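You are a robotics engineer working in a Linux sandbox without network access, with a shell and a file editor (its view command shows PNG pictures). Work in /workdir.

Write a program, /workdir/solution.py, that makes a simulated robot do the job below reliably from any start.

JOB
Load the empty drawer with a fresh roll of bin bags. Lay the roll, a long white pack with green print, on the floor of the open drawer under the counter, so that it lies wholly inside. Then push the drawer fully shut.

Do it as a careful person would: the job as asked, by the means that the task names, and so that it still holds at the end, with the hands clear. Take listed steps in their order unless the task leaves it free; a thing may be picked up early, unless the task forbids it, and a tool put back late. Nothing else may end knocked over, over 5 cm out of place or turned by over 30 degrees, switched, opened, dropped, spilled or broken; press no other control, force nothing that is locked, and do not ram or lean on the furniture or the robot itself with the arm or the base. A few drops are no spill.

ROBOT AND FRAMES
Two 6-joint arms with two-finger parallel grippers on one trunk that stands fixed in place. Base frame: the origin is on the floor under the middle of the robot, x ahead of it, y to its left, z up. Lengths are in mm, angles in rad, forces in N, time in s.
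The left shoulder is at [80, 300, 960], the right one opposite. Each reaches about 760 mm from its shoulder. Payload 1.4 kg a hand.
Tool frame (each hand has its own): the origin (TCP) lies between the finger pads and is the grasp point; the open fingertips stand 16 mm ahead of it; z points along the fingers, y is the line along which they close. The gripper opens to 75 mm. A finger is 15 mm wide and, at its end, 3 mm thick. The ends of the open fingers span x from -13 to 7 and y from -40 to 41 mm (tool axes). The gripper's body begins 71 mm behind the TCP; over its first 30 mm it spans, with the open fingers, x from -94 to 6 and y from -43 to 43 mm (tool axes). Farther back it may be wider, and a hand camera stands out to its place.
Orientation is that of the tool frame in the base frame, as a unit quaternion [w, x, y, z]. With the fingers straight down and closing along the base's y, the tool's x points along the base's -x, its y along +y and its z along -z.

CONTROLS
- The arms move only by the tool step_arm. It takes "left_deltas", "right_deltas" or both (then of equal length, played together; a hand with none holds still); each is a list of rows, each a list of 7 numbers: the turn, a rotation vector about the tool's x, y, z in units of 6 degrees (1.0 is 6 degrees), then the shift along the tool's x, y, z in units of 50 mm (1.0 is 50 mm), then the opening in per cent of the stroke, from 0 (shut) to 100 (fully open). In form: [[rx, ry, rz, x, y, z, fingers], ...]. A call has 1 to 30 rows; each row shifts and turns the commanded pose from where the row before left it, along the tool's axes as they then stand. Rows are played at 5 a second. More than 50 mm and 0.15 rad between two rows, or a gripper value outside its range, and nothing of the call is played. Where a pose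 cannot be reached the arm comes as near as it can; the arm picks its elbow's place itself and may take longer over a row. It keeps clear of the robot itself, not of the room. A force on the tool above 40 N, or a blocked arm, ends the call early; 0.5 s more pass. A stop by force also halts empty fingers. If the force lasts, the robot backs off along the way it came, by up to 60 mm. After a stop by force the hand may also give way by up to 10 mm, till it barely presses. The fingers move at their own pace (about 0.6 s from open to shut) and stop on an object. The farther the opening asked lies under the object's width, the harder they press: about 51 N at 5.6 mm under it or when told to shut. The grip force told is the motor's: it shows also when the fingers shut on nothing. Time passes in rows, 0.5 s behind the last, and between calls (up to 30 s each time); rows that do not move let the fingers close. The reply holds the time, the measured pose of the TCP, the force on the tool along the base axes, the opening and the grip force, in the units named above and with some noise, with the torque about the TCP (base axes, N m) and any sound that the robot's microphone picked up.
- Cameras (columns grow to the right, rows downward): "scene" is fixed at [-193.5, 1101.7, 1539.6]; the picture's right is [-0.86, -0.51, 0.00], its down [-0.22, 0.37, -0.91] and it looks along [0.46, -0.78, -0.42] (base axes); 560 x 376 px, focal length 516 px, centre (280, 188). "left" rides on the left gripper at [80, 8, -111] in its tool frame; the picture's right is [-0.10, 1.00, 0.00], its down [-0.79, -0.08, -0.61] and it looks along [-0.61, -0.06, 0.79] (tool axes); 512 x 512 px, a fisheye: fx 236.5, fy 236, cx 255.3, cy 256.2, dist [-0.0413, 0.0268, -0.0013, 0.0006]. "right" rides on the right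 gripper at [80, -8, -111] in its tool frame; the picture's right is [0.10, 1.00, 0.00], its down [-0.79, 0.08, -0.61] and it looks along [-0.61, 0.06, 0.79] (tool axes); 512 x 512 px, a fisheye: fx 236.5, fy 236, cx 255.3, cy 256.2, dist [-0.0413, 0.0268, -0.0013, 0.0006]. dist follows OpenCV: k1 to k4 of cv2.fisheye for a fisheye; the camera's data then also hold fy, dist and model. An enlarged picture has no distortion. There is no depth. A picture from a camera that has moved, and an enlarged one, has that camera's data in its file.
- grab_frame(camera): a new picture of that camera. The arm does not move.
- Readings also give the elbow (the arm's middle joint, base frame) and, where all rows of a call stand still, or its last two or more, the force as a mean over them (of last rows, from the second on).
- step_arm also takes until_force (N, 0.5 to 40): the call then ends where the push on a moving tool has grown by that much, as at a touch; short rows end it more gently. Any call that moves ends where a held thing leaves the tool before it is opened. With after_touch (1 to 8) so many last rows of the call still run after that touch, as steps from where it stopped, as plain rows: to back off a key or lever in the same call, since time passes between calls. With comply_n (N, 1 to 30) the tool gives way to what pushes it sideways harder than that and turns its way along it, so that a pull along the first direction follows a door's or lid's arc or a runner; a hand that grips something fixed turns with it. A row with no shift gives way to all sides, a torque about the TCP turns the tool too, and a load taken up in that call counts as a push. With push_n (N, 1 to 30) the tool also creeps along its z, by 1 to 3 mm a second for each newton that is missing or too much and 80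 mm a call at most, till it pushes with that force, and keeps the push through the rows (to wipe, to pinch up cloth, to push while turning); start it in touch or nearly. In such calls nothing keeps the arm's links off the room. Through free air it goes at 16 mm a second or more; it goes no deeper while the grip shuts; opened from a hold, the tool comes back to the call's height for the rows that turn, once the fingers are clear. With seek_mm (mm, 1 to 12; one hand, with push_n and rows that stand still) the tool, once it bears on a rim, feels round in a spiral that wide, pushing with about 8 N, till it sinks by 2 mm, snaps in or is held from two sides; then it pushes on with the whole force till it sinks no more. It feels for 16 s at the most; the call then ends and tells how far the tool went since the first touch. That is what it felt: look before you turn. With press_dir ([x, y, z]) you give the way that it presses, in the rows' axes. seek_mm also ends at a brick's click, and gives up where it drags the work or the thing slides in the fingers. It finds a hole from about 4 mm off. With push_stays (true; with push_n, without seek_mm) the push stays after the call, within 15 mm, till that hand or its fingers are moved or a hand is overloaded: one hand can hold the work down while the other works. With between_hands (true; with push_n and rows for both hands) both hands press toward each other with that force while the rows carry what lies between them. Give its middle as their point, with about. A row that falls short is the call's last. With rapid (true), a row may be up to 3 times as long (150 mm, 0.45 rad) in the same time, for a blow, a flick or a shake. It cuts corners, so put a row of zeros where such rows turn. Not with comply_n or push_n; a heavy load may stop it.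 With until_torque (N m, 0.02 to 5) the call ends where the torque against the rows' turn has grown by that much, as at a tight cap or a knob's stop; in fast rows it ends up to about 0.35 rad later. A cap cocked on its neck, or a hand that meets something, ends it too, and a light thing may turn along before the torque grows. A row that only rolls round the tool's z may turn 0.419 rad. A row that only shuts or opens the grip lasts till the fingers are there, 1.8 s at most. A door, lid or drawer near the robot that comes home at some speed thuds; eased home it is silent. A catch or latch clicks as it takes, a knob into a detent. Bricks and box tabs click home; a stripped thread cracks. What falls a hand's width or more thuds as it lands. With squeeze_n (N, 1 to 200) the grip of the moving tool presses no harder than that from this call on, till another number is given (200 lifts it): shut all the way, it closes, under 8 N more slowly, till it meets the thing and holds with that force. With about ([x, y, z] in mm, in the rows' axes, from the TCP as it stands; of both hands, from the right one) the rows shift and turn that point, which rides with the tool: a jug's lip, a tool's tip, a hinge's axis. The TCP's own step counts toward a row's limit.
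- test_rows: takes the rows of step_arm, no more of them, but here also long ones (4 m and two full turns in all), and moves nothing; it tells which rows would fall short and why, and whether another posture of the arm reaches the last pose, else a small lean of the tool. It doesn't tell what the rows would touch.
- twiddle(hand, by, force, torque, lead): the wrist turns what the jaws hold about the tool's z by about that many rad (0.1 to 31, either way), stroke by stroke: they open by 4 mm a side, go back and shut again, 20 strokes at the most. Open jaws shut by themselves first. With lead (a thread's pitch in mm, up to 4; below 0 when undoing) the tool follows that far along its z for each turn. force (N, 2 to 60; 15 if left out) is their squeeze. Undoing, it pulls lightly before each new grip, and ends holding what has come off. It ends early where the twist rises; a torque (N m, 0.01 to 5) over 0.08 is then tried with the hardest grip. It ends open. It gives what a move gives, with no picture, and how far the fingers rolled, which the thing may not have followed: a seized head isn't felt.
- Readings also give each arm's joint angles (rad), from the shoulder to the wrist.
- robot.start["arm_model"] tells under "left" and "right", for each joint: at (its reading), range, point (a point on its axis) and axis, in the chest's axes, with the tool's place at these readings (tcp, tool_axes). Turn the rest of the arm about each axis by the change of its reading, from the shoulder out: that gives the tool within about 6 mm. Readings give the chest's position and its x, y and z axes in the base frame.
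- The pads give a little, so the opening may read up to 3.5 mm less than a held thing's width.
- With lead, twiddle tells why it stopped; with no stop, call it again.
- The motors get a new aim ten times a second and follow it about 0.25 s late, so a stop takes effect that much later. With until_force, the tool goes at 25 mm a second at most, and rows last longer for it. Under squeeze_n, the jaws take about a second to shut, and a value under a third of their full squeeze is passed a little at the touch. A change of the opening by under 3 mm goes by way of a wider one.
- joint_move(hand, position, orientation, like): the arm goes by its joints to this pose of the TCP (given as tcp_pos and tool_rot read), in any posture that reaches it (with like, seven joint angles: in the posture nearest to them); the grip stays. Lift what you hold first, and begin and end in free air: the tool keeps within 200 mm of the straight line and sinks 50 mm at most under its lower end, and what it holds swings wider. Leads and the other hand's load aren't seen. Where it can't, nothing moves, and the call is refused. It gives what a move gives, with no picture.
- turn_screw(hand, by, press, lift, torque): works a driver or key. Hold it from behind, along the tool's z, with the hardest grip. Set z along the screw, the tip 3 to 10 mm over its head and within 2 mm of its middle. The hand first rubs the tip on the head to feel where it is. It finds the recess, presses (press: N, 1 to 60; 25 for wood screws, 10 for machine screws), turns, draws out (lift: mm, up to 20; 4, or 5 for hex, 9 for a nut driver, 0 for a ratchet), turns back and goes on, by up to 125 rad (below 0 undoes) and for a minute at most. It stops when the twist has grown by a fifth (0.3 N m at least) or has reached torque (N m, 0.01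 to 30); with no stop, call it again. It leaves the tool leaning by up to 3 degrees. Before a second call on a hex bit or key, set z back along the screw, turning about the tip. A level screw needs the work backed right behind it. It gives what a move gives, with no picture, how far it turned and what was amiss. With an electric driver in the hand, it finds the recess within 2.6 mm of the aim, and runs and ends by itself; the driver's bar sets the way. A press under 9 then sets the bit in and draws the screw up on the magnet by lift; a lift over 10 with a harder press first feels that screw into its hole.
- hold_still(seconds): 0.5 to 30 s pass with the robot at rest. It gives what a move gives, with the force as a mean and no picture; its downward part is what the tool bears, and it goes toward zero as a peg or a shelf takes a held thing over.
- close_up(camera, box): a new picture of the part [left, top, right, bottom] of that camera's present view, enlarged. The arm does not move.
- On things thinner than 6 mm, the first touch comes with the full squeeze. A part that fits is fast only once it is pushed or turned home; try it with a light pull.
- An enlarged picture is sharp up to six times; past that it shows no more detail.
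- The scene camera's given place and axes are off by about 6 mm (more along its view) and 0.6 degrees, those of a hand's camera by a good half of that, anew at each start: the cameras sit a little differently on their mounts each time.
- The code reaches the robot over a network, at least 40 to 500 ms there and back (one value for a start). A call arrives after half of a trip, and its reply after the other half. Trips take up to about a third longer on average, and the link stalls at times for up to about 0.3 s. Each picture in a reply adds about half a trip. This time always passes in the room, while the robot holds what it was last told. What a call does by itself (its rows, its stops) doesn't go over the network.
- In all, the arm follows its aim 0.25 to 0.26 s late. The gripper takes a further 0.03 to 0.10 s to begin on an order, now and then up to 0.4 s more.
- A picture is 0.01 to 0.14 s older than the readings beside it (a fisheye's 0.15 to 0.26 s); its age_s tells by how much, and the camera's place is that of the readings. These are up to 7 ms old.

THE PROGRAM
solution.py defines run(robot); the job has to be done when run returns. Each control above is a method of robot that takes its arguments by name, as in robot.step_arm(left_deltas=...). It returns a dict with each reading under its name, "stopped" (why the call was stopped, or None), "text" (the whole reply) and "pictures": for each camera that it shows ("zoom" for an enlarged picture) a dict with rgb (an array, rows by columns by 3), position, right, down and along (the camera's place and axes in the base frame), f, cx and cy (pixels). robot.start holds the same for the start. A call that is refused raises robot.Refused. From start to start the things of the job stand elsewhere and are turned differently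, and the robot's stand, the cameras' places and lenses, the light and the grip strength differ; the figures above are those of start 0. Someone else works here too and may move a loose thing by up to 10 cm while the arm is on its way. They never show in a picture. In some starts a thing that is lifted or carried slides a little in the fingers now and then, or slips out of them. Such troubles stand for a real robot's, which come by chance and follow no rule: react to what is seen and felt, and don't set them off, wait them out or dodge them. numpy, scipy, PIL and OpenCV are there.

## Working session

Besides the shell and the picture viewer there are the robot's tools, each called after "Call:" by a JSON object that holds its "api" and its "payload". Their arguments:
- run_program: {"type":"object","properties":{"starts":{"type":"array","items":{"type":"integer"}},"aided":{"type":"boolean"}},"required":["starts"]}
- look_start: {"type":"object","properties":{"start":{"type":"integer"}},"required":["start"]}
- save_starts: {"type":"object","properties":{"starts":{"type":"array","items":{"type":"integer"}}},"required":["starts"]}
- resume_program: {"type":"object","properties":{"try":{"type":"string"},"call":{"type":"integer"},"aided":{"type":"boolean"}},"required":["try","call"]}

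Start 0 reads:
time: 0.0
left_tcp_pos: [306.5, 300.0, 885.2]
left_tool_rot: [0.003, 0.001, 1.0, -0.004]
left_contact_force: [-0.1, 0.5, 0.8]
left_wrist_torque: [0.02, 0.01, 0.0]
left_finger_gap: 74.9
left_finger_force: 0.0
left_joint angles: [-0.005, 0.138, 0.0, 2.065, 0.935, 1.562, -0.005]
left_elbow: [113.7, 302.2, 1223.2]
right_tcp_pos: [397.3, -298.3, 884.2]
right_tool_rot: [0.002, -0.003, 1.0, 0.003]
right_contact_force: [-0.4, 0.2, 1.0]
right_wrist_torque: [0.03, -0.03, 0.02]
right_finger_gap: 75.1
right_finger_force: 0.0
right_joint angles: [0.003, 0.466, 0.0, 1.63, 1.042, 1.566, -0.003]
right_elbow: [198.7, -299.4, 1191.5]
chest position: [-0.0, 0.2, 960.0]
chest axes: [[1.0, 0.0, 0.0], [0.0, 1.0, 0.0], [0.0, 0.0, 1.0]]
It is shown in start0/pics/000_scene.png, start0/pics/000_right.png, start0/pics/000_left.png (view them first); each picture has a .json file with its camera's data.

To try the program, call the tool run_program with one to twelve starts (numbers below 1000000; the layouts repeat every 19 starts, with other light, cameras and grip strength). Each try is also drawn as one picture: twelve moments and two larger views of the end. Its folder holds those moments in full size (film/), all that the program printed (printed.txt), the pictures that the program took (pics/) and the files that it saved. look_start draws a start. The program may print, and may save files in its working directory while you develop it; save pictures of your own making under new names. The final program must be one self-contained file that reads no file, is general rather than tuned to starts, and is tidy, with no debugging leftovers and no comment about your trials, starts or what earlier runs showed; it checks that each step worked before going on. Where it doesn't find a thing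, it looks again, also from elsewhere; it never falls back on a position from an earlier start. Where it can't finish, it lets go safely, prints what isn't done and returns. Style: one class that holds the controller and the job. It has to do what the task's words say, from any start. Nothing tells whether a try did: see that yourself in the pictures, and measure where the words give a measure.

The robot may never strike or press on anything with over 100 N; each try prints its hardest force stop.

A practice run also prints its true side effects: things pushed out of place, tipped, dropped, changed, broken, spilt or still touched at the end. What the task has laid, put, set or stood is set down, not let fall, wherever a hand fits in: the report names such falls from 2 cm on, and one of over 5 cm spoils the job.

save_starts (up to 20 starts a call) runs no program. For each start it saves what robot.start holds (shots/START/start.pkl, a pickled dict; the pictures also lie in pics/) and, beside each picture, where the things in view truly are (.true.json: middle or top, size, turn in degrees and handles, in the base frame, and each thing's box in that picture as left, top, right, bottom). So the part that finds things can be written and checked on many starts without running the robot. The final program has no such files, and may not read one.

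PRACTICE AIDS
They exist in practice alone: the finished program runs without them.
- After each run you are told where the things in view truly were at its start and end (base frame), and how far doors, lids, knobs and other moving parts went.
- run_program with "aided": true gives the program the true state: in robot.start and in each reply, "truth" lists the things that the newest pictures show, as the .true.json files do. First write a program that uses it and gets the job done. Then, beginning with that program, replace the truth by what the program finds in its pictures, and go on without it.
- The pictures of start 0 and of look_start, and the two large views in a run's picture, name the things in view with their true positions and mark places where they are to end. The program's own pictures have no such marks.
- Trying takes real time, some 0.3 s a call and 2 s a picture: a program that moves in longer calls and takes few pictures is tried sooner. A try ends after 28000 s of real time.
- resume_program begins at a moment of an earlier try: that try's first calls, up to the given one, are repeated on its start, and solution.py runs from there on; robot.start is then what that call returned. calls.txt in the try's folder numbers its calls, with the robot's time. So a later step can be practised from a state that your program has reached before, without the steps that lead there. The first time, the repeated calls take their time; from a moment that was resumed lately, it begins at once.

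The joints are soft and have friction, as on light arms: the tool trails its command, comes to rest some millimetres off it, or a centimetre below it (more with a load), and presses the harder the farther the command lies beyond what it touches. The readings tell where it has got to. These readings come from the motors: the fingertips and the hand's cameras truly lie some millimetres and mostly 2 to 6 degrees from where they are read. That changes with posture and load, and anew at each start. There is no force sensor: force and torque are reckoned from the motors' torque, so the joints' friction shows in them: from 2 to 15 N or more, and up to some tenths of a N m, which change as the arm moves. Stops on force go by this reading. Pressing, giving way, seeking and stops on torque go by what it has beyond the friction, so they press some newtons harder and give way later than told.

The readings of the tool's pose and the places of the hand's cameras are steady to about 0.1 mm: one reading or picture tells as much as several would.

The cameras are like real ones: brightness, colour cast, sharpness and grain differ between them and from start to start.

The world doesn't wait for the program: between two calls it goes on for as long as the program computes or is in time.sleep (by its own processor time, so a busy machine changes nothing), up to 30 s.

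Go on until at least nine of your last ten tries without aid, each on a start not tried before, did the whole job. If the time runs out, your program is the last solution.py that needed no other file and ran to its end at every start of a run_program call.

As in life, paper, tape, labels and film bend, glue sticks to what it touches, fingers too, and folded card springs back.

```bash
cd /workdir; ls -laR . | head -50; cat start0/pics/*.json; nproc; python3 -c "import cv2, scipy, numpy; print(cv2.__version__, scipy.__version__, numpy.__version__)"
```

```text
.:
total 16
drwxr-xr-x  4 agent agent 4096 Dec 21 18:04 .
drwxr-xr-x 22 root  root  4096 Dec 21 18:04 ..
drwxr-xr-x  2 agent agent 4096 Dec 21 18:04 pics
drwxr-xr-x  3 agent agent 4096 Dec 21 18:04 start0

./pics:
total 8
drwxr-xr-x 2 agent agent 4096 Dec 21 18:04 .
drwxr-xr-x 4 agent agent 4096 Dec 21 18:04 ..

./start0:
total 12
drwxr-xr-x 3 agent agent 4096 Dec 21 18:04 .
drwxr-xr-x 4 agent agent 4096 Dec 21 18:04 ..
drwxr-xr-x 2 agent agent 4096 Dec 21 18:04 pics

./start0/pics:
total 916
drwxr-xr-x 2 agent agent   4096 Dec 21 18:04 .
drwxr-xr-x 3 agent agent   4096 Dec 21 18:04 ..
-rw-r--r-- 1 agent agent    271 Jan  1  1970 000_left.json
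-rw-r--r-- 1 agent agent 322972 Jan  1  1970 000_left.png
-rw-r--r-- 1 agent agent    272 Jan  1  1970 000_right.json
-rw-r--r-- 1 agent agent 306595 Jan  1  1970 000_right.png
-rw-r--r-- 1 agent agent    198 Jan  1  1970 000_scene.json
-rw-r--r-- 1 agent agent 286101 Jan  1  1970 000_scene.png
{"position": [224.9, 308.4, 996.5], "right": [0.0997, 0.995, -0.009], "down": [0.7838, -0.0729, 0.6168], "along": [0.6131, -0.0685, -0.787], "f": 236.5, "cx": 255.3, "cy": 256.2, "fy": 236.0, "dist": [-0.0413, 0.0268, -0.0013, 0.0006], "model": "fisheye", "age_s": 0.185}{"position": [316.8, -306.9, 995.3], "right": [-0.1029, 0.9946, 0.0039], "down": [0.7849, 0.0788, 0.6145], "along": [0.611, 0.0662, -0.7889], "f": 236.5, "cx": 255.3, "cy": 256.2, "fy": 236.0, "dist": [-0.0413, 0.0268, -0.0013, 0.0006], "model": "fisheye", "age_s": 0.204}{"position": [-193.5, 1101.7, 1539.6], "right": [-0.8617, -0.5075, 0.0], "down": [-0.2152, 0.3654, -0.9057], "along": [0.4596, -0.7804, -0.424], "f": 516.5, "cx": 280.0, "cy": 188.0, "age_s": 0.056}2
4.12.0 1.16.1 2.3.5
```

View /workdir/start0/pics/000_scene.png

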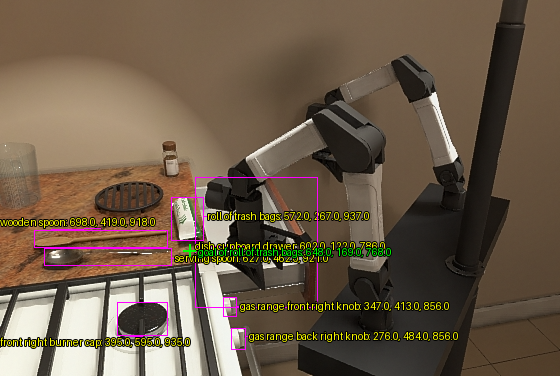

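View /workdir/start0/pics/000_right.png

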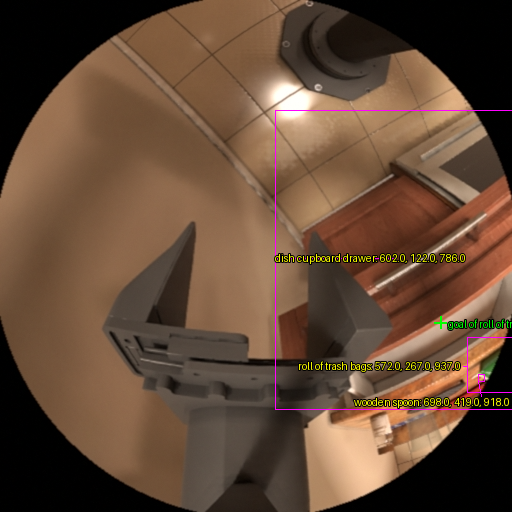

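View /workdir/start0/pics/000_left.png

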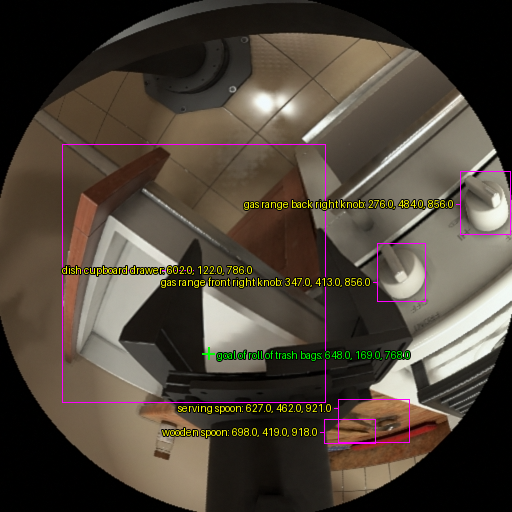

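Call:
{"api": "save_starts", "payload": {"starts": [0,1,2,3,4,5,6,7,8,9,10,11,12,13,14,15,16,17,18]}}

```text
shots/0: start.pkl, pics/000_scene.true.json, pics/000_right.true.json, pics/000_left.true.json
shots/1: start.pkl, pics/000_scene.true.json, pics/000_right.true.json, pics/000_left.true.json
shots/2: start.pkl, pics/000_scene.true.json, pics/000_right.true.json, pics/000_left.true.json
shots/3: start.pkl, pics/000_scene.true.json, pics/000_right.true.json, pics/000_left.true.json
shots/4: start.pkl, pics/000_scene.true.json, pics/000_right.true.json, pics/000_left.true.json
shots/5: start.pkl, pics/000_scene.true.json, pics/000_right.true.json, pics/000_left.true.json
shots/6: start.pkl, pics/000_scene.true.json, pics/000_right.true.json, pics/000_left.true.json
shots/7: start.pkl, pics/000_scene.true.json, pics/000_right.true.json, pics/000_left.true.json
shots/8: start.pkl, pics/000_scene.true.json, pics/000_right.true.json, pics/000_left.true.json
shots/9: start.pkl, pics/000_scene.true.json, pics/000_right.true.json, pics/000_left.true.json
shots/10: start.pkl, pics/000_scene.true.json, pics/000_right.true.json, pics/000_left.true.json
shots/11: start.pkl, pics/000_scene.true.json, pics/000_right.true.json, pics/000_left.true.json
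shots/12: start.pkl, pics/000_scene.true.json, pics/000_right.true.json, pics/000_left.true.json
shots/13: start.pkl, pics/000_scene.true.json, pics/000_right.true.json, pics/000_left.true.json
shots/14: start.pkl, pics/000_scene.true.json, pics/000_right.true.json, pics/000_left.true.json
shots/15: start.pkl, pics/000_scene.true.json, pics/000_right.true.json, pics/000_left.true.json
shots/16: start.pkl, pics/000_scene.true.json, pics/000_right.true.json, pics/000_left.true.json
shots/17: start.pkl, pics/000_scene.true.json, pics/000_right.true.json, pics/000_left.true.json
shots/18: start.pkl, pics/000_scene.true.json, pics/000_right.true.json, pics/000_left.true.json
```

```bash
cd /workdir; ls -R shots/0; for f in shots/0/pics/*.true.json; do echo $f; cat $f; echo; done; python3 -c "
import pickle
s=pickle.load(open('shots/0/start.pkl','rb'))
for k,v in s.items():
    if k=='pictures':
        for c,p in v.items(): print(c,{a:(b if a!='rgb' else b.shape) for a,b in p.items()})
    else: print(k,':',v)
"
```

```text
shots/0:
pics
start.pkl

shots/0/pics:
000_left.json
000_left.png
000_left.true.json
000_right.json
000_right.png
000_right.true.json
000_scene.json
000_scene.png
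000_scene.true.json
shots/0/pics/000_left.true.json
{"time_s": 0.0, "things": [{"name": "roll of trash bags", "centre": [572.0, 267.0, 937.0], "size": [190.0, 50.0, 53.0], "yaw": 137.0, "tilt": 2, "foot_top_z": [909.0, 964.0]}, {"name": "dish cupboard drawer inside", "top": [648.0, 169.0, 768.0], "size": [471.0, 486.0], "yaw": -45.0}, {"name": "dish cupboard drawer", "centre": [602.0, 122.0, 786.0], "handles": [[429.0, -51.0, 804.0]], "moves": "slides", "axis": [-0.71, -0.71, 0.0], "now": 280.0, "shut_open": [0.0, 475.0], "box": [62, 144, 325, 402]}, {"name": "gas range front right knob", "centre": [347.0, 413.0, 856.0], "handles": [[347.0, 413.0, 856.0]], "moves": "turns", "axis": [0.71, 0.71, 0.0], "pivot": [356.0, 423.0, 856.0], "now": 0.0, "shut_open": [0.0, 160.0], "box": [377, 243, 425, 301]}, {"name": "gas range back right knob", "centre": [276.0, 484.0, 856.0], "handles": [[276.0, 484.0, 856.0]], "moves": "turns", "axis": [0.71, 0.71, 0.0], "pivot": [286.0, 494.0, 856.0], "now": 0.0, "shut_open": [0.0, 160.0], "box": [460, 171, 510, 234]}, {"name": "front right burner cap", "centre": [395.0, 595.0, 935.0], "size": [88.0, 86.0, 8.0], "yaw": -45.0, "tilt": 0, "foot_top_z": [931.0, 939.0]}, {"name": "serving spoon", "centre": [627.0, 462.0, 921.0], "size": [268.0, 57.0, 21.0], "yaw": 45.0, "tilt": 0, "foot_top_z": [910.0, 932.0], "handles": [[601.0, 435.0, 920.0]], "box": [338, 399, 409, 442]}, {"name": "wooden spoon", "centre": [698.0, 419.0, 918.0], "size": [299.0, 48.0, 16.0], "yaw": 43.0, "tilt": 0, "foot_top_z": [910.0, 926.0], "handles": [[654.0, 379.0, 916.0]], "box": [324, 419, 375, 443]}]}
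shots/0/pics/000_right.true.json
{"time_s": 0.0, "things": [{"name": "roll of trash bags", "centre": [572.0, 267.0, 937.0], "size": [190.0, 50.0, 53.0], "yaw": 137.0, "tilt": 2, "foot_top_z": [909.0, 964.0], "box": [467, 337, 513, 392]}, {"name": "dish cupboard drawer inside", "top": [648.0, 169.0, 768.0], "size": [471.0, 486.0], "yaw": -45.0}, {"name": "dish cupboard drawer", "centre": [602.0, 122.0, 786.0], "handles": [[429.0, -51.0, 804.0]], "moves": "slides", "axis": [-0.71, -0.71, 0.0], "now": 280.0, "shut_open": [0.0, 475.0], "box": [275, 110, 512, 409]}, {"name": "gas range front right knob", "centre": [347.0, 413.0, 856.0], "handles": [[347.0, 413.0, 856.0]], "moves": "turns", "axis": [0.71, 0.71, 0.0], "pivot": [356.0, 423.0, 856.0], "now": 0.0, "shut_open": [0.0, 160.0]}, {"name": "gas range back right knob", "centre": [276.0, 484.0, 856.0], "handles": [[276.0, 484.0, 856.0]], "moves": "turns", "axis": [0.71, 0.71, 0.0], "pivot": [286.0, 494.0, 856.0], "now": 0.0, "shut_open": [0.0, 160.0]}, {"name": "front right burner cap", "centre": [395.0, 595.0, 935.0], "size": [88.0, 86.0, 8.0], "yaw": -45.0, "tilt": 0, "foot_top_z": [931.0, 939.0]}, {"name": "serving spoon", "centre": [627.0, 462.0, 921.0], "size": [268.0, 57.0, 21.0], "yaw": 45.0, "tilt": 0, "foot_top_z": [910.0, 932.0], "handles": [[601.0, 435.0, 920.0]]}, {"name": "wooden spoon", "centre": [698.0, 419.0, 918.0], "size": [299.0, 48.0, 16.0], "yaw": 43.0, "tilt": 0, "foot_top_z": [910.0, 926.0], "handles": [[654.0, 379.0, 916.0]], "box": [478, 374, 484, 381]}]}
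shots/0/pics/000_scene.true.json
{"time_s": 0.0, "things": [{"name": "roll of trash bags", "centre": [572.0, 267.0, 937.0], "size": [190.0, 50.0, 53.0], "yaw": 137.0, "tilt": 2, "foot_top_z": [909.0, 964.0], "box": [171, 197, 203, 240]}, {"name": "dish cupboard drawer inside", "top": [648.0, 169.0, 768.0], "size": [471.0, 486.0], "yaw": -45.0}, {"name": "dish cupboard drawer", "centre": [602.0, 122.0, 786.0], "handles": [[429.0, -51.0, 804.0]], "moves": "slides", "axis": [-0.71, -0.71, 0.0], "now": 280.0, "shut_open": [0.0, 475.0], "box": [195, 177, 317, 307]}, {"name": "gas range front right knob", "centre": [347.0, 413.0, 856.0], "handles": [[347.0, 413.0, 856.0]], "moves": "turns", "axis": [0.71, 0.71, 0.0], "pivot": [356.0, 423.0, 856.0], "now": 0.0, "shut_open": [0.0, 160.0], "box": [223, 297, 236, 316]}, {"name": "gas range back right knob", "centre": [276.0, 484.0, 856.0], "handles": [[276.0, 484.0, 856.0]], "moves": "turns", "axis": [0.71, 0.71, 0.0], "pivot": [286.0, 494.0, 856.0], "now": 0.0, "shut_open": [0.0, 160.0], "box": [231, 328, 245, 349]}, {"name": "front right burner cap", "centre": [395.0, 595.0, 935.0], "size": [88.0, 86.0, 8.0], "yaw": -45.0, "tilt": 0, "foot_top_z": [931.0, 939.0], "box": [117, 302, 167, 335]}, {"name": "serving spoon", "centre": [627.0, 462.0, 921.0], "size": [268.0, 57.0, 21.0], "yaw": 45.0, "tilt": 0, "foot_top_z": [910.0, 932.0], "handles": [[601.0, 435.0, 920.0]], "box": [44, 248, 171, 265]}, {"name": "wooden spoon", "centre": [698.0, 419.0, 918.0], "size": [299.0, 48.0, 16.0], "yaw": 43.0, "tilt": 0, "foot_top_z": [910.0, 926.0], "handles": [[654.0, 379.0, 916.0]], "box": [34, 230, 167, 247]}]}
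stopped : None
text : time: 0.0
left_tcp_pos: [306.5, 300.0, 885.2]
left_tool_rot: [0.003, 0.001, 1.0, -0.004]
left_contact_force: [-0.1, 0.5, 0.8]
left_wrist_torque: [0.02, 0.01, 0.0]
left_finger_gap: 74.9
left_finger_force: 0.0
left_joint angles: [-0.005, 0.138, 0.0, 2.065, 0.935, 1.562, -0.005]
left_elbow: [113.7, 302.2, 1223.2]
right_tcp_pos: [397.3, -298.3, 884.2]
right_tool_rot: [0.002, -0.003, 1.0, 0.003]
right_contact_force: [-0.4, 0.2, 1.0]
right_wrist_torque: [0.03, -0.03, 0.02]
right_finger_gap: 75.1
right_finger_force: 0.0
right_joint angles: [0.003, 0.466, 0.0, 1.63, 1.042, 1.566, -0.003]
right_elbow: [198.7, -299.4, 1191.5]
chest position: [-0.0, 0.2, 960.0]
chest axes: [[1.0, 0.0, 0.0], [0.0, 1.0, 0.0], [0.0, 0.0, 1.0]]
time : 0.0
left_tcp_pos : [306.5, 300.0, 885.2]
left_tool_rot : [0.003, 0.001, 1.0, -0.004]
left_contact_force : [-0.1, 0.5, 0.8]
left_wrist_torque : [0.02, 0.01, 0.0]
left_finger_gap : 74.9
left_finger_force : 0.0
left_joint angles : [-0.005, 0.138, 0.0, 2.065, 0.935, 1.562, -0.005]
left_elbow : [113.7, 302.2, 1223.2]
right_tcp_pos : [397.3, -298.3, 884.2]
right_tool_rot : [0.002, -0.003, 1.0, 0.003]
right_contact_force : [-0.4, 0.2, 1.0]
right_wrist_torque : [0.03, -0.03, 0.02]
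right_finger_gap : 75.1
right_finger_force : 0.0
right_joint angles : [0.003, 0.466, 0.0, 1.63, 1.042, 1.566, -0.003]
right_elbow : [198.7, -299.4, 1191.5]
chest position : [-0.0, 0.2, 960.0]
chest axes : [[1.0, 0.0, 0.0], [0.0, 1.0, 0.0], [0.0, 0.0, 1.0]]
scene {'position': array([-193.5, 1101.7, 1539.6]), 'right': array([-0.8617, -0.5075,  0.    ]), 'down': array([-0.2152,  0.3654, -0.9057]), 'along': array([ 0.4596, -0.7804, -0.424 ]), 'f': 516.5, 'cx': 280.0, 'cy': 188.0, 'age_s': 0.056, 'rgb': (376, 560, 3)}
right {'position': array([ 316.8, -306.9,  995.3]), 'right': array([-0.1029,  0.9946,  0.0039]), 'down': array([0.7849, 0.0788, 0.6145]), 'along': array([ 0.611 ,  0.0662, -0.7889]), 'f': 236.5, 'cx': 255.3, 'cy': 256.2, 'fy': 236.0, 'dist': array([-0.0413,  0.0268, -0.0013,  0.0006]), 'model': 'fisheye', 'age_s': 0.204, 'rgb': (512, 512, 3)}
left {'position': array([224.9, 308.4, 996.5]), 'right': array([ 0.0997,  0.995 , -0.009 ]), 'down': array([ 0.7838, -0.0729,  0.6168]), 'along': array([ 0.6131, -0.0685, -0.787 ]), 'f': 236.5, 'cx': 255.3, 'cy': 256.2, 'fy': 236.0, 'dist': array([-0.0413,  0.0268, -0.0013,  0.0006]), 'model': 'fisheye', 'age_s': 0.185, 'rgb': (512, 512, 3)}
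arm_model : {'left': {'at': [-0.00454, 0.13736, 0.0, 2.0642, 0.93497, 1.56294, -0.00576], 'range': [[-2.58309, 3.01942], [-1.53589, 2.05949], [0.0, 0.0], [0.03491, 3.05433], [-1.53589, 1.53589], [0.03491, 3.10669], [-2.05949, 2.05949]], 'point': [[60.0, 300.0, -40.9], [80.0, 300.1, 0.0], [80.0, 300.1, 0.0], [116.2, 300.2, 261.5], [349.4, 301.3, 165.5], [389.3, 301.5, 91.7], [349.9, 301.0, 56.2]], 'axis': [[0.0, 0.0, -1.0], [-0.0046, 1.0, 0.0], [0.0, 0.0, 0.0], [-0.0046, 1.0, 0.0], [-0.0046, 1.0, 0.0], [1.0, 0.0046, 0.0049], [-0.005, 0.0079, 1.0]], 'slides': [False, False, False, False, False, False, False], 'tcp': [306.6, 300.1, -75.0], 'tool_axes': [[-1.0, 0.0012, -0.005], [0.0012, 1.0, -0.0078], [0.005, -0.0079, -1.0]]}, 'right': {'at': [0.00297, 0.4667, 0.0, 1.62944, 1.04266, 1.56504, -0.00384], 'range': [[-2.58309, 3.01942], [-1.53589, 2.05949], [0.0, 0.0], [0.03491, 3.05433], [-1.53589, 1.53589], [0.03491, 3.10669], [-2.05949, 2.05949]], 'point': [[60.0, -300.0, -40.9], [80.0, -299.9, 0.0], [80.0, -299.9, 0.0], [198.8, -299.6, 235.8], [440.8, -298.9, 164.8], [480.5, -298.8, 90.9], [441.1, -298.7, 55.5]], 'axis': [[0.0, 0.0, 1.0], [-0.0029, 1.0, 0.0], [0.0, 0.0, 0.0], [-0.0029, 1.0, 0.0], [-0.0029, 1.0, 0.0], [-1.0, -0.0029, -0.0027], [0.0027, 0.0058, -1.0]], 'slides': [False, False, False, False, False, False, False], 'tcp': [397.5, -298.2, -75.6], 'tool_axes': [[-1.0, -0.0067, -0.0027], [-0.0067, 1.0, 0.0058], [0.0027, 0.0058, -1.0]]}}
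```

```bash
cd /workdir; mkdir -p my; cat > mont.py <<'E'
import pickle,cv2,numpy as np
for cam in ['scene','left','right']:
    ims=[]
    for i in range(19):
        s=pickle.load(open(f'shots/{i}/start.pkl','rb'))
        im=np.array(s['pictures'][cam]['rgb'])[:,:,::-1].copy()
        cv2.putText(im,str(i),(5,25),0,0.9,(0,255,255),2)
        ims.append(im)
    ims.append(np.zeros_like(ims[0]))
    for k,(a,b) in enumerate([(0,9),(9,18)] if cam!='scene' else [(0,9),(9,18)]):
        sub=ims[a:b]
        M=np.vstack([np.hstack(sub[r*3:r*3+3]) for r in range(3)])
        cv2.imwrite(f'my/m_{cam}{k}.png',M)
E
python3 mont.py
```

```text
(no output)
```

View /workdir/my/m_scene0.png

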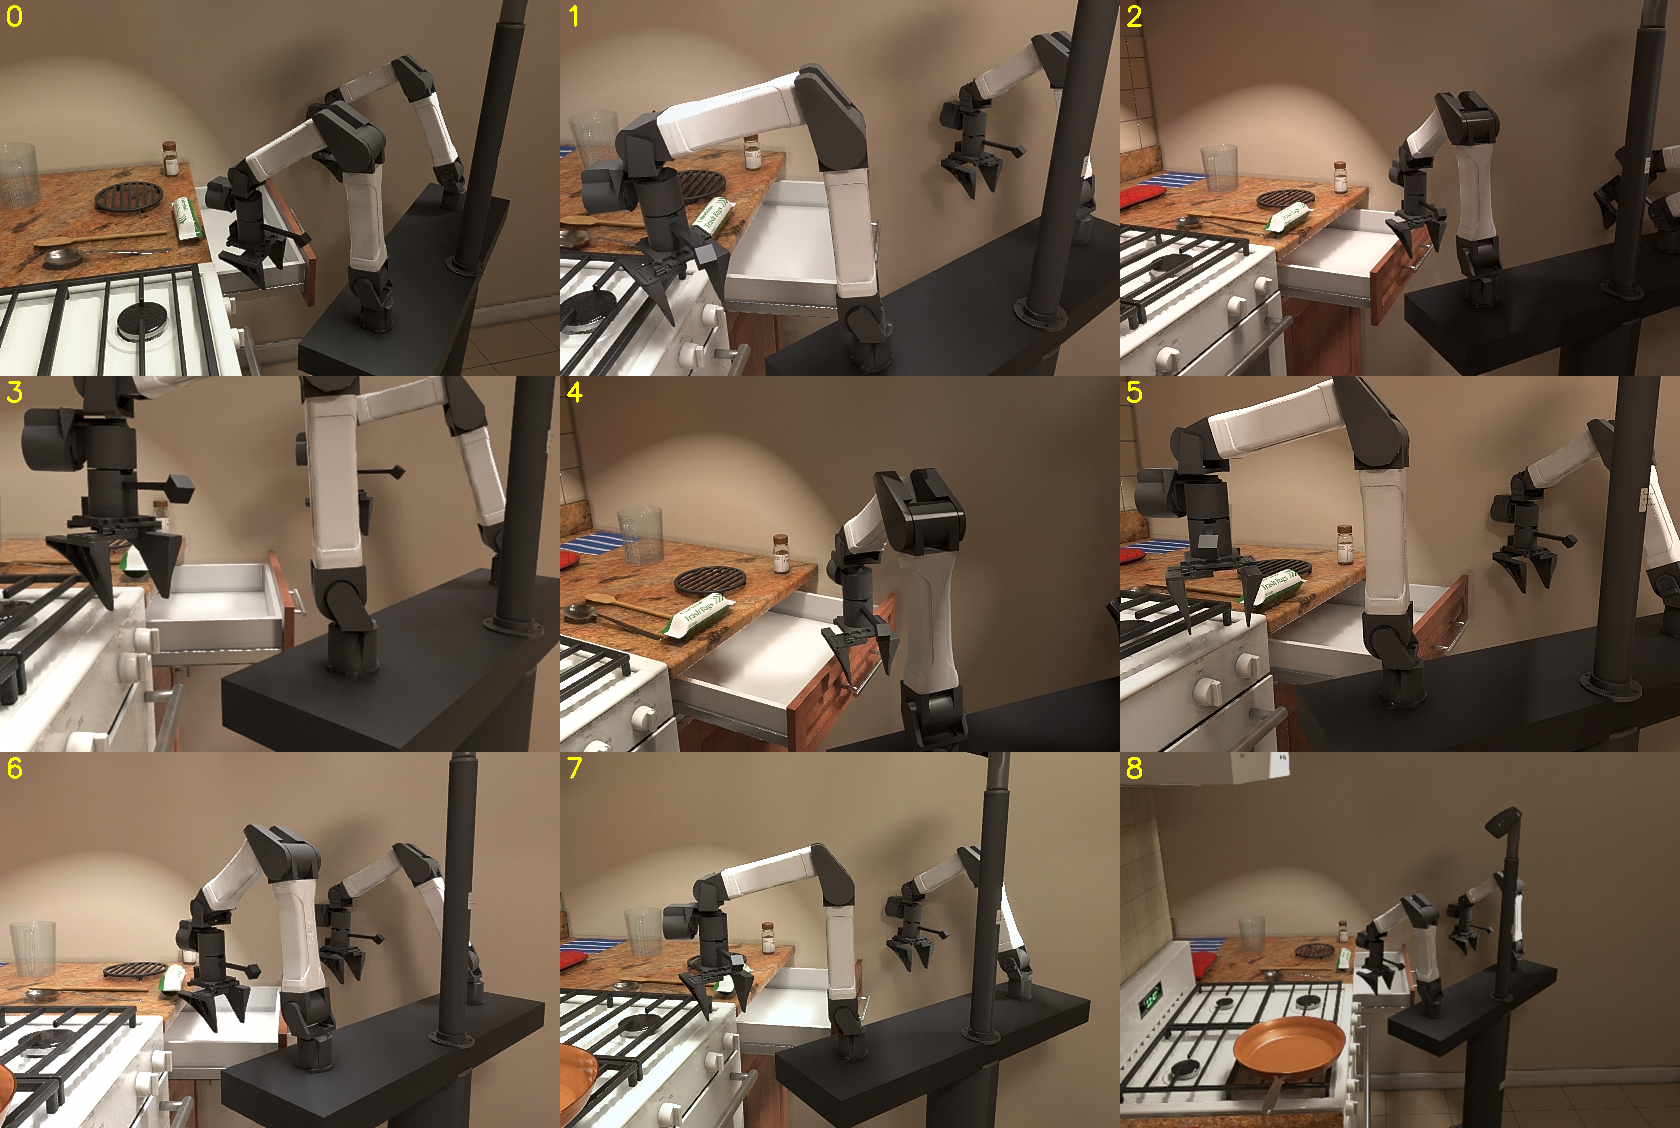

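View /workdir/my/m_scene1.png

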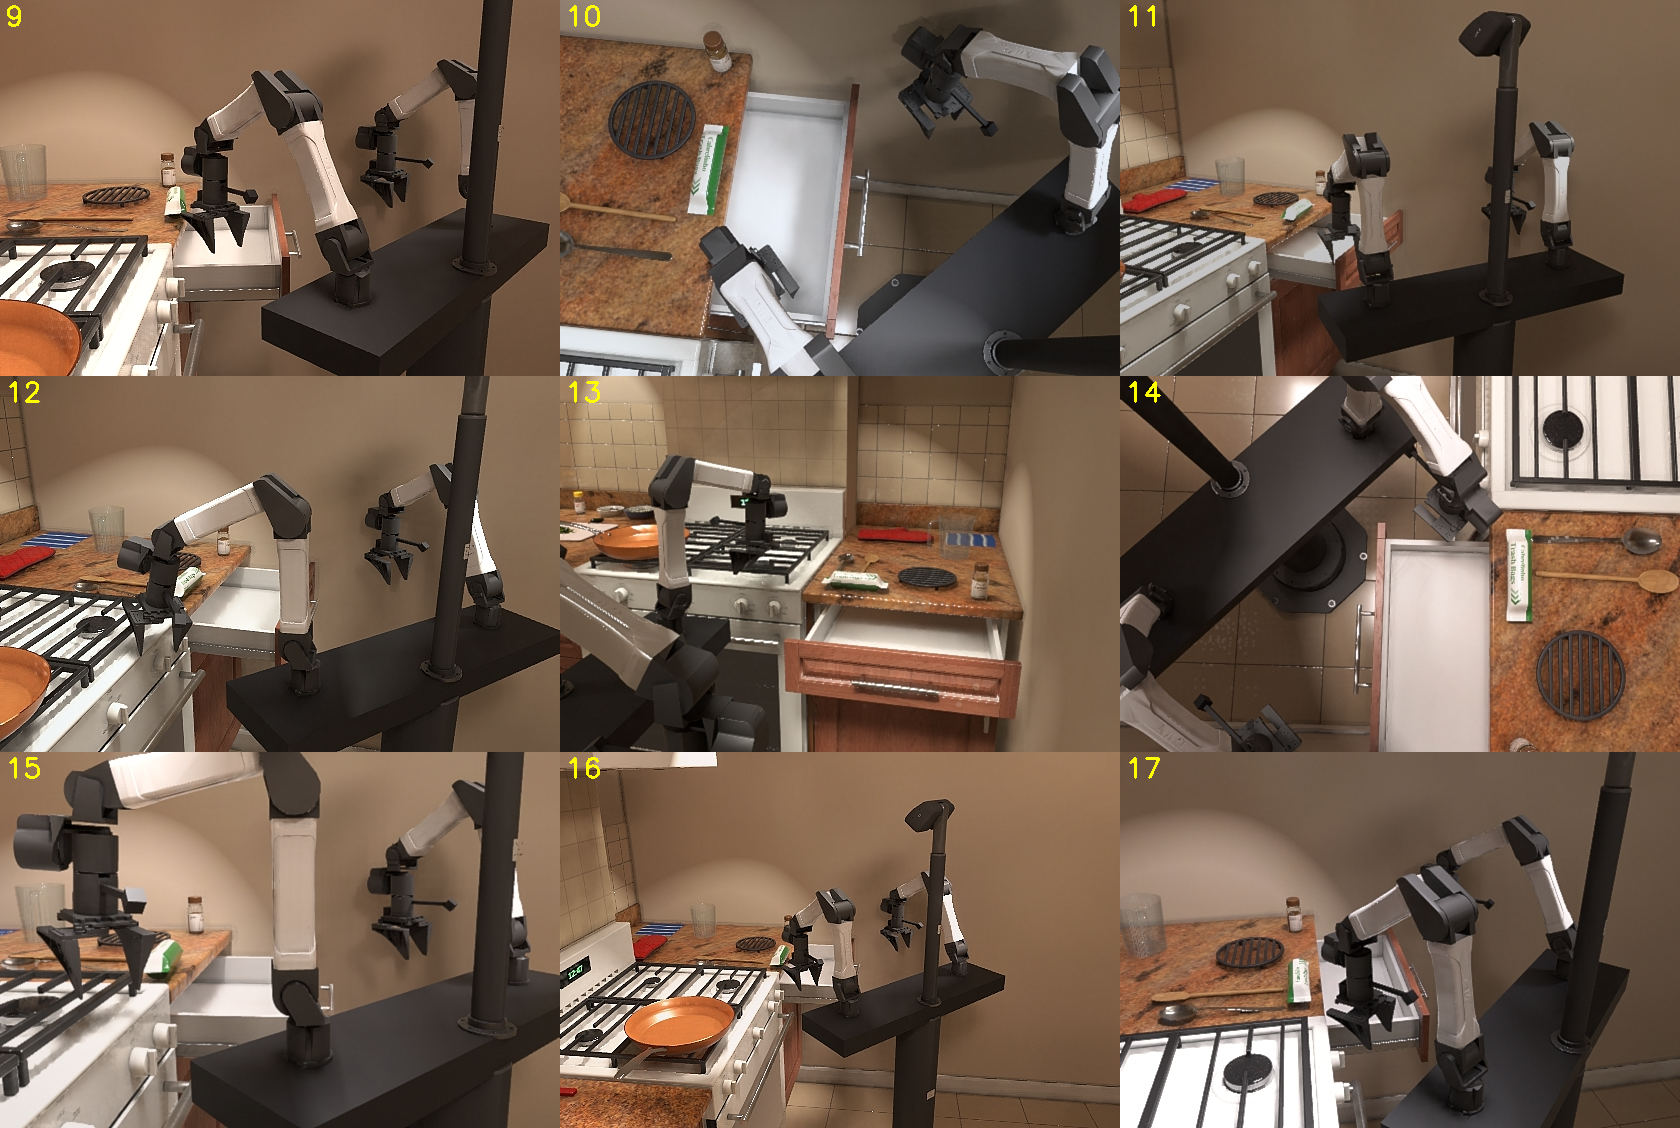

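```bash
cd /workdir; cat > tab.py <<'E'
import json,pickle,numpy as np
for i in range(19):
    T={}
    for c in ['scene','left','right']:
        for t in json.load(open(f'shots/{i}/pics/000_{c}.true.json'))['things']: T[t['name']]=t
    s=pickle.load(open(f'shots/{i}/start.pkl','rb'))
    r=T.get('roll of trash bags');
    di=[t for n,t in T.items() if n.endswith('inside')][0]
    d=[t for n,t in T.items() if n.endswith('drawer')][0]
    print(i,'roll',r['centre'],r['size'],r['yaw'],r['foot_top_z'],'|',d['name'],di['top'],di['size'],di['yaw'],'h',d['handles'],d['axis'],d['now'],d['shut_open'])
    print('    L',s['left_tcp_pos'],'R',s['right_tcp_pos'],'chest',s['chest position'],'cam',s['pictures']['scene']['position'],s['pictures']['scene']['f'])
    print('    ',[ (n,t.get('centre')) for n,t in T.items() if 'drawer' not in n and 'roll of' not in n and 'knob' not in n and 'burner' not in n])
E
python3 tab.py
```

```text
0 roll [572.0, 267.0, 937.0] [190.0, 50.0, 53.0] 137.0 [909.0, 964.0] | dish cupboard drawer [648.0, 169.0, 768.0] [471.0, 486.0] -45.0 h [[429.0, -51.0, 804.0]] [-0.71, -0.71, 0.0] 280.0 [0.0, 475.0]
    L [306.5, 300.0, 885.2] R [397.3, -298.3, 884.2] chest [-0.0, 0.2, 960.0] cam [-193.5 1101.7 1539.6] 516.5
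     [('serving spoon', [627.0, 462.0, 921.0]), ('wooden spoon', [698.0, 419.0, 918.0])]
1 roll [500.0, 354.0, 937.0] [190.0, 50.0, 53.0] -45.0 [909.0, 964.0] | dish cupboard drawer [613.0, 204.0, 768.0] [471.0, 486.0] -45.0 h [[393.0, -16.0, 804.0]] [-0.71, -0.71, 0.0] 280.0 [0.0, 475.0]
    L [196.4, 522.1, 980.9] R [308.5, -302.2, 884.8] chest [0.1, 0.0, 959.9] cam [-395.   726.2 1433.4] 516.5
     [('gas range oven dial', [99.0, 661.0, 856.0]), ('right range grate', [441.0, 766.0, 934.0]), ('serving spoon', [561.0, 528.0, 921.0]), ('wooden spoon', [631.0, 486.0, 918.0])]
2 roll [564.0, 573.0, 937.0] [190.0, 50.0, 53.0] -45.0 [909.0, 964.0] | dish cupboard drawer [648.0, 452.0, 768.0] [471.0, 486.0] -45.0 h [[429.0, 232.0, 804.0]] [-0.71, -0.71, 0.0] 280.0 [0.0, 475.0]
    L [306.0, 301.9, 884.6] R [245.6, -312.8, 876.6] chest [0.1, 0.1, 959.9] cam [-752.8  911.6 1389. ] 516.5
     []Traceback (most recent call last):
  File "/workdir/tab.py", line 8, in <module>
    di=[t for n,t in T.items() if n.endswith('inside')][0]
       ~~~~~~~~~~~~~~~~~~~~~~~~~~~~~~~~~~~~~~~~~~~~~~~~^^^
IndexError: list index out of range
```

```bash
cd /workdir; cat > tab.py <<'E'
import json,pickle,numpy as np
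for i in range(19):
    T={}
    for c in ['scene','left','right']:
        for t in json.load(open(f'shots/{i}/pics/000_{c}.true.json'))['things']: T[t['name']]=t
    s=pickle.load(open(f'shots/{i}/start.pkl','rb'))
    r=T.get('roll of trash bags');
    di=([t for n,t in T.items() if n.endswith('inside')] or [{}])[0]
    d=([t for n,t in T.items() if n.endswith('drawer')] or [{}])[0]
    print(i,'roll',r and (r['centre'],r['size'],r['yaw']),'|',di.get('top'),di.get('yaw'),'h',d.get('handles'),d.get('axis'),d.get('now'))
    print('    L',s['left_tcp_pos'],s['left_tool_rot'],'R',s['right_tcp_pos'],s['right_tool_rot'],'chest',s['chest position'],'cam',s['pictures']['scene']['position'],s['pictures']['scene']['f'])
    print('    ',[ (n,t.get('centre')) for n,t in T.items() if 'drawer' not in n and 'roll of' not in n and 'knob' not in n and 'burner' not in n and 'range' not in n])
E
python3 tab.py
```

```text
0 roll ([572.0, 267.0, 937.0], [190.0, 50.0, 53.0], 137.0) | [648.0, 169.0, 768.0] -45.0 h [[429.0, -51.0, 804.0]] [-0.71, -0.71, 0.0] 280.0
    L [306.5, 300.0, 885.2] [0.003, 0.001, 1.0, -0.004] R [397.3, -298.3, 884.2] [0.002, -0.003, 1.0, 0.003] chest [-0.0, 0.2, 960.0] cam [-193.5 1101.7 1539.6] 516.5
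     [('serving spoon', [627.0, 462.0, 921.0]), ('wooden spoon', [698.0, 419.0, 918.0])]
1 roll ([500.0, 354.0, 937.0], [190.0, 50.0, 53.0], -45.0) | [613.0, 204.0, 768.0] -45.0 h [[393.0, -16.0, 804.0]] [-0.71, -0.71, 0.0] 280.0
    L [196.4, 522.1, 980.9] [-0.008, -0.001, 1.0, -0.002] R [308.5, -302.2, 884.8] [0.006, 0.0, 1.0, -0.003] chest [0.1, 0.0, 959.9] cam [-395.   726.2 1433.4] 516.5
     [('serving spoon', [561.0, 528.0, 921.0]), ('wooden spoon', [631.0, 486.0, 918.0])]
2 roll ([564.0, 573.0, 937.0], [190.0, 50.0, 53.0], -45.0) | [648.0, 452.0, 768.0] -45.0 h [[429.0, 232.0, 804.0]] [-0.71, -0.71, 0.0] 280.0
    L [306.0, 301.9, 884.6] [0.002, 0.001, 1.0, 0.003] R [245.6, -312.8, 876.6] [0.338, -0.126, 0.931, -0.052] chest [0.1, 0.1, 959.9] cam [-752.8  911.6 1389. ] 516.5
     []
3 roll ([557.0, 276.0, 937.0], [190.0, 50.0, 53.0], -41.0) | None None h [[429.0, -51.0, 804.0]] [-0.71, -0.71, 0.0] 280.0
    L [236.1, 494.2, 968.5] [-0.002, -0.002, 1.0, 0.004] R [316.2, -103.6, 970.7] [0.0, -0.001, 1.0, 0.004] chest [-0.0, -0.0, 960.1] cam [-282.   846.1 1124.2] 516.5
     []
4 roll ([563.0, 574.0, 937.0], [190.0, 50.0, 53.0], -45.0) | [648.0, 452.0, 768.0] -45.0 h [[429.0, 232.0, 804.0]] [-0.71, -0.71, 0.0] 280.0
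    L [307.7, 297.9, 884.8] [0.004, 0.004, 1.0, -0.004] R [239.9, -311.5, 873.3] [0.331, -0.131, 0.933, -0.048] chest [0.1, -0.0, 960.0] cam [-468.8  654.6 1407.2] 516.5
     []
5 roll ([454.0, 400.0, 937.0], [190.0, 50.0, 53.0], -45.0) | [578.0, 240.0, 768.0] -45.0 h [[358.0, 20.0, 804.0]] [-0.71, -0.71, 0.0] 280.0
    L [175.5, 531.4, 981.4] [-0.008, -0.003, 1.0, -0.004] R [388.6, -218.9, 885.6] [0.004, -0.003, 1.0, 0.003] chest [-0.0, 0.0, 959.9] cam [-563.2  605.8 1215.4] 516.5
     [('serving spoon', [515.0, 574.0, 921.0]), ('wooden spoon', [585.0, 532.0, 918.0])]
6 roll ([540.0, 287.0, 937.0], [190.0, 50.0, 53.0], -39.0) | [578.0, 240.0, 768.0] -45.0 h [[358.0, 20.0, 804.0]] [-0.71, -0.71, 0.0] 280.0
    L [306.2, 300.3, 886.3] [0.002, -0.002, 1.0, -0.005] R [387.9, -219.2, 885.6] [0.003, -0.003, 1.0, 0.004] chest [-0.1, 0.0, 959.9] cam [-531.3  956.2 1218.6] 516.5
     [('serving spoon', [604.0, 485.0, 921.0]), ('wooden spoon', [675.0, 443.0, 918.0])]
7 roll ([476.0, 378.0, 937.0], [190.0, 50.0, 53.0], -45.0) | [578.0, 240.0, 768.0] -45.0 h [[358.0, 20.0, 804.0]] [-0.71, -0.71, 0.0] 280.0
    L [178.7, 530.5, 980.7] [-0.009, -0.002, 1.0, -0.002] R [386.3, -224.8, 885.6] [-0.002, -0.001, 1.0, -0.004] chest [0.1, -0.0, 959.8] cam [-754.6  932.4 1366. ] 516.5
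     [('serving spoon', [537.0, 552.0, 921.0]), ('wooden spoon', [607.0, 510.0, 918.0])]
8 roll ([566.0, 274.0, 937.0], [190.0, 50.0, 53.0], -46.0) | [613.0, 204.0, 768.0] -45.0 h [[393.0, -16.0, 804.0]] [-0.71, -0.71, 0.0] 280.0
    L [305.5, 302.4, 885.0] [0.0, -0.001, 1.0, 0.004] R [305.8, -302.3, 884.4] [0.0, 0.0, 1.0, -0.003] chest [-0.1, -0.0, 960.1] cam [-976.3 1649.4 1730.4] 516.5
     [('serving spoon', [594.0, 495.0, 921.0]), ('wooden spoon', [665.0, 453.0, 918.0])]
9 roll ([618.0, 270.0, 937.0], [190.0, 50.0, 53.0], 142.0) | [648.0, 240.0, 768.0] -45.0 h [[429.0, 20.0, 804.0]] [-0.71, -0.71, 0.0] 280.0
    L [398.1, 299.0, 884.9] [0.002, 0.004, 1.0, 0.004] R [306.0, -298.2, 884.2] [0.001, -0.005, 1.0, 0.002] chest [0.1, -0.2, 960.0] cam [-421.8 1036.  1271.9] 516.5
     [('serving spoon', [672.0, 530.0, 921.0]), ('wooden spoon', [742.0, 488.0, 918.0]), ('trivet', [841.0, 304.0, 919.0])]
10 roll ([603.0, 233.0, 937.0], [190.0, 50.0, 53.0], 135.0) | [578.0, 240.0, 768.0] -45.0 h [[358.0, 20.0, 804.0]] [-0.71, -0.71, 0.0] 280.0
    L [307.1, 297.8, 886.5] [0.003, 0.004, 1.0, -0.004] R [387.9, -221.5, 885.7] [0.002, -0.001, 1.0, 0.004] chest [-0.0, -0.0, 960.0] cam [ 178.2  258.3 1920.6] 516.5
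     [('serving spoon', [601.0, 488.0, 921.0]), ('wooden spoon', [672.0, 445.0, 918.0])]
11 roll ([693.0, 353.0, 937.0], [190.0, 50.0, 53.0], -39.0) | [719.0, 310.0, 768.0] -45.0 h [[499.0, 91.0, 804.0]] [-0.71, -0.71, 0.0] 280.0
    L [305.3, 302.0, 887.9] [0.0, 0.001, 1.0, 0.003] R [306.1, -300.2, 884.3] [0.001, -0.005, 1.0, -0.003] chest [-0.1, -0.1, 959.9] cam [-1092.5   758.5  1492.4] 516.5
     []
12 roll ([575.0, 350.0, 937.0], [190.0, 50.0, 53.0], -45.0) | [684.0, 204.0, 768.0] -45.0 h [[464.0, -16.0, 804.0]] [-0.71, -0.71, 0.0] 280.0
    L [253.2, 549.8, 933.1] [0.1, 0.023, 0.99, 0.094] R [398.0, -299.1, 884.4] [0.003, -0.003, 1.0, 0.003] chest [-0.1, -0.2, 960.0] cam [-704.2  849.9 1449.4] 516.5
     [('serving spoon', [636.0, 524.0, 921.0]), ('frying pan', [71.0, 989.0, 998.0])]
13 roll ([483.0, 604.0, 937.0], [190.0, 50.0, 53.0], 0.0) | [639.0, 578.0, 768.0] 0.0 h [[639.0, 267.0, 804.0]] [0.0, -1.0, 0.0] 280.0
    L [159.1, 541.3, 984.6] [-0.004, -0.001, 1.0, 0.004] R [397.9, -300.7, 884.3] [0.002, -0.001, 1.0, 0.003] chest [-0.1, -0.0, 960.0] cam [ 733.3 -791.8 1431.6] 516.5
     [('serving spoon', [403.0, 770.0, 921.0]), ('wooden spoon', [483.0, 790.0, 918.0])]
14 roll ([552.0, 303.0, 937.0], [190.0, 50.0, 53.0], -45.0) | None None h [[429.0, -51.0, 804.0]] [-0.71, -0.71, 0.0] 280.0
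    L [306.5, 297.4, 885.0] [0.002, 0.004, 1.0, -0.005] R [397.9, -300.7, 884.4] [0.002, 0.0, 1.0, 0.003] chest [0.1, 0.0, 960.0] cam [ 476.4   35.  1993.2] 516.5
     [('serving spoon', [612.0, 477.0, 921.0]), ('wooden spoon', [683.0, 434.0, 918.0])]
15 roll ([460.0, 313.0, 937.0], [190.0, 50.0, 53.0], 141.0) | [578.0, 169.0, 768.0] -45.0 h [[358.0, -51.0, 804.0]] [-0.71, -0.71, 0.0] 280.0
    L [205.9, 509.4, 982.1] [-0.009, -0.002, 1.0, -0.005] R [307.2, -302.2, 884.7] [0.003, 0.0, 1.0, -0.003] chest [-0.1, -0.1, 960.0] cam [-453.7  776.2 1165.6] 516.5
     [('serving spoon', [601.0, 460.0, 921.0])]
16 roll ([523.0, 291.0, 937.0], [190.0, 50.0, 53.0], 137.0) | [648.0, 169.0, 768.0] -45.0 h [[429.0, -51.0, 804.0]] [-0.71, -0.71, 0.0] 280.0
    L [306.0, 302.5, 884.4] [0.001, 0.0, 1.0, 0.004] R [397.0, -302.8, 884.1] [0.0, 0.0, 1.0, -0.003] chest [-0.1, 0.1, 960.0] cam [-1217.8  1345.5  1688.9] 516.5
     [('serving spoon', [588.0, 501.0, 921.0]), ('wooden spoon', [658.0, 459.0, 918.0])]
17 roll ([548.0, 235.0, 937.0], [190.0, 50.0, 53.0], -45.0) | [648.0, 98.0, 768.0] -45.0 h [[429.0, -122.0, 804.0]] [-0.71, -0.71, 0.0] 280.0
    L [300.9, 246.1, 885.2] [0.005, 0.0, 1.0, 0.002] R [397.5, -302.8, 884.5] [0.002, 0.0, 1.0, -0.003] chest [-0.1, -0.1, 960.0] cam [-255.   990.1 1553.2] 516.5
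     [('serving spoon', [609.0, 409.0, 921.0]), ('wooden spoon', [680.0, 367.0, 918.0])]
18 roll ([548.0, 306.0, 937.0], [190.0, 50.0, 53.0], -45.0) | [648.0, 169.0, 768.0] -45.0 h [[429.0, -51.0, 804.0]] [-0.71, -0.71, 0.0] 280.0
    L [308.4, 301.0, 885.5] [0.005, 0.003, 1.0, 0.003] R [398.0, -300.4, 884.4] [0.002, 0.0, 1.0, 0.003] chest [0.0, 0.0, 960.0] cam [-632.9  757.7 1208.2] 516.5
     [('serving spoon', [609.0, 480.0, 921.0]), ('wooden spoon', [680.0, 438.0, 918.0])]
```

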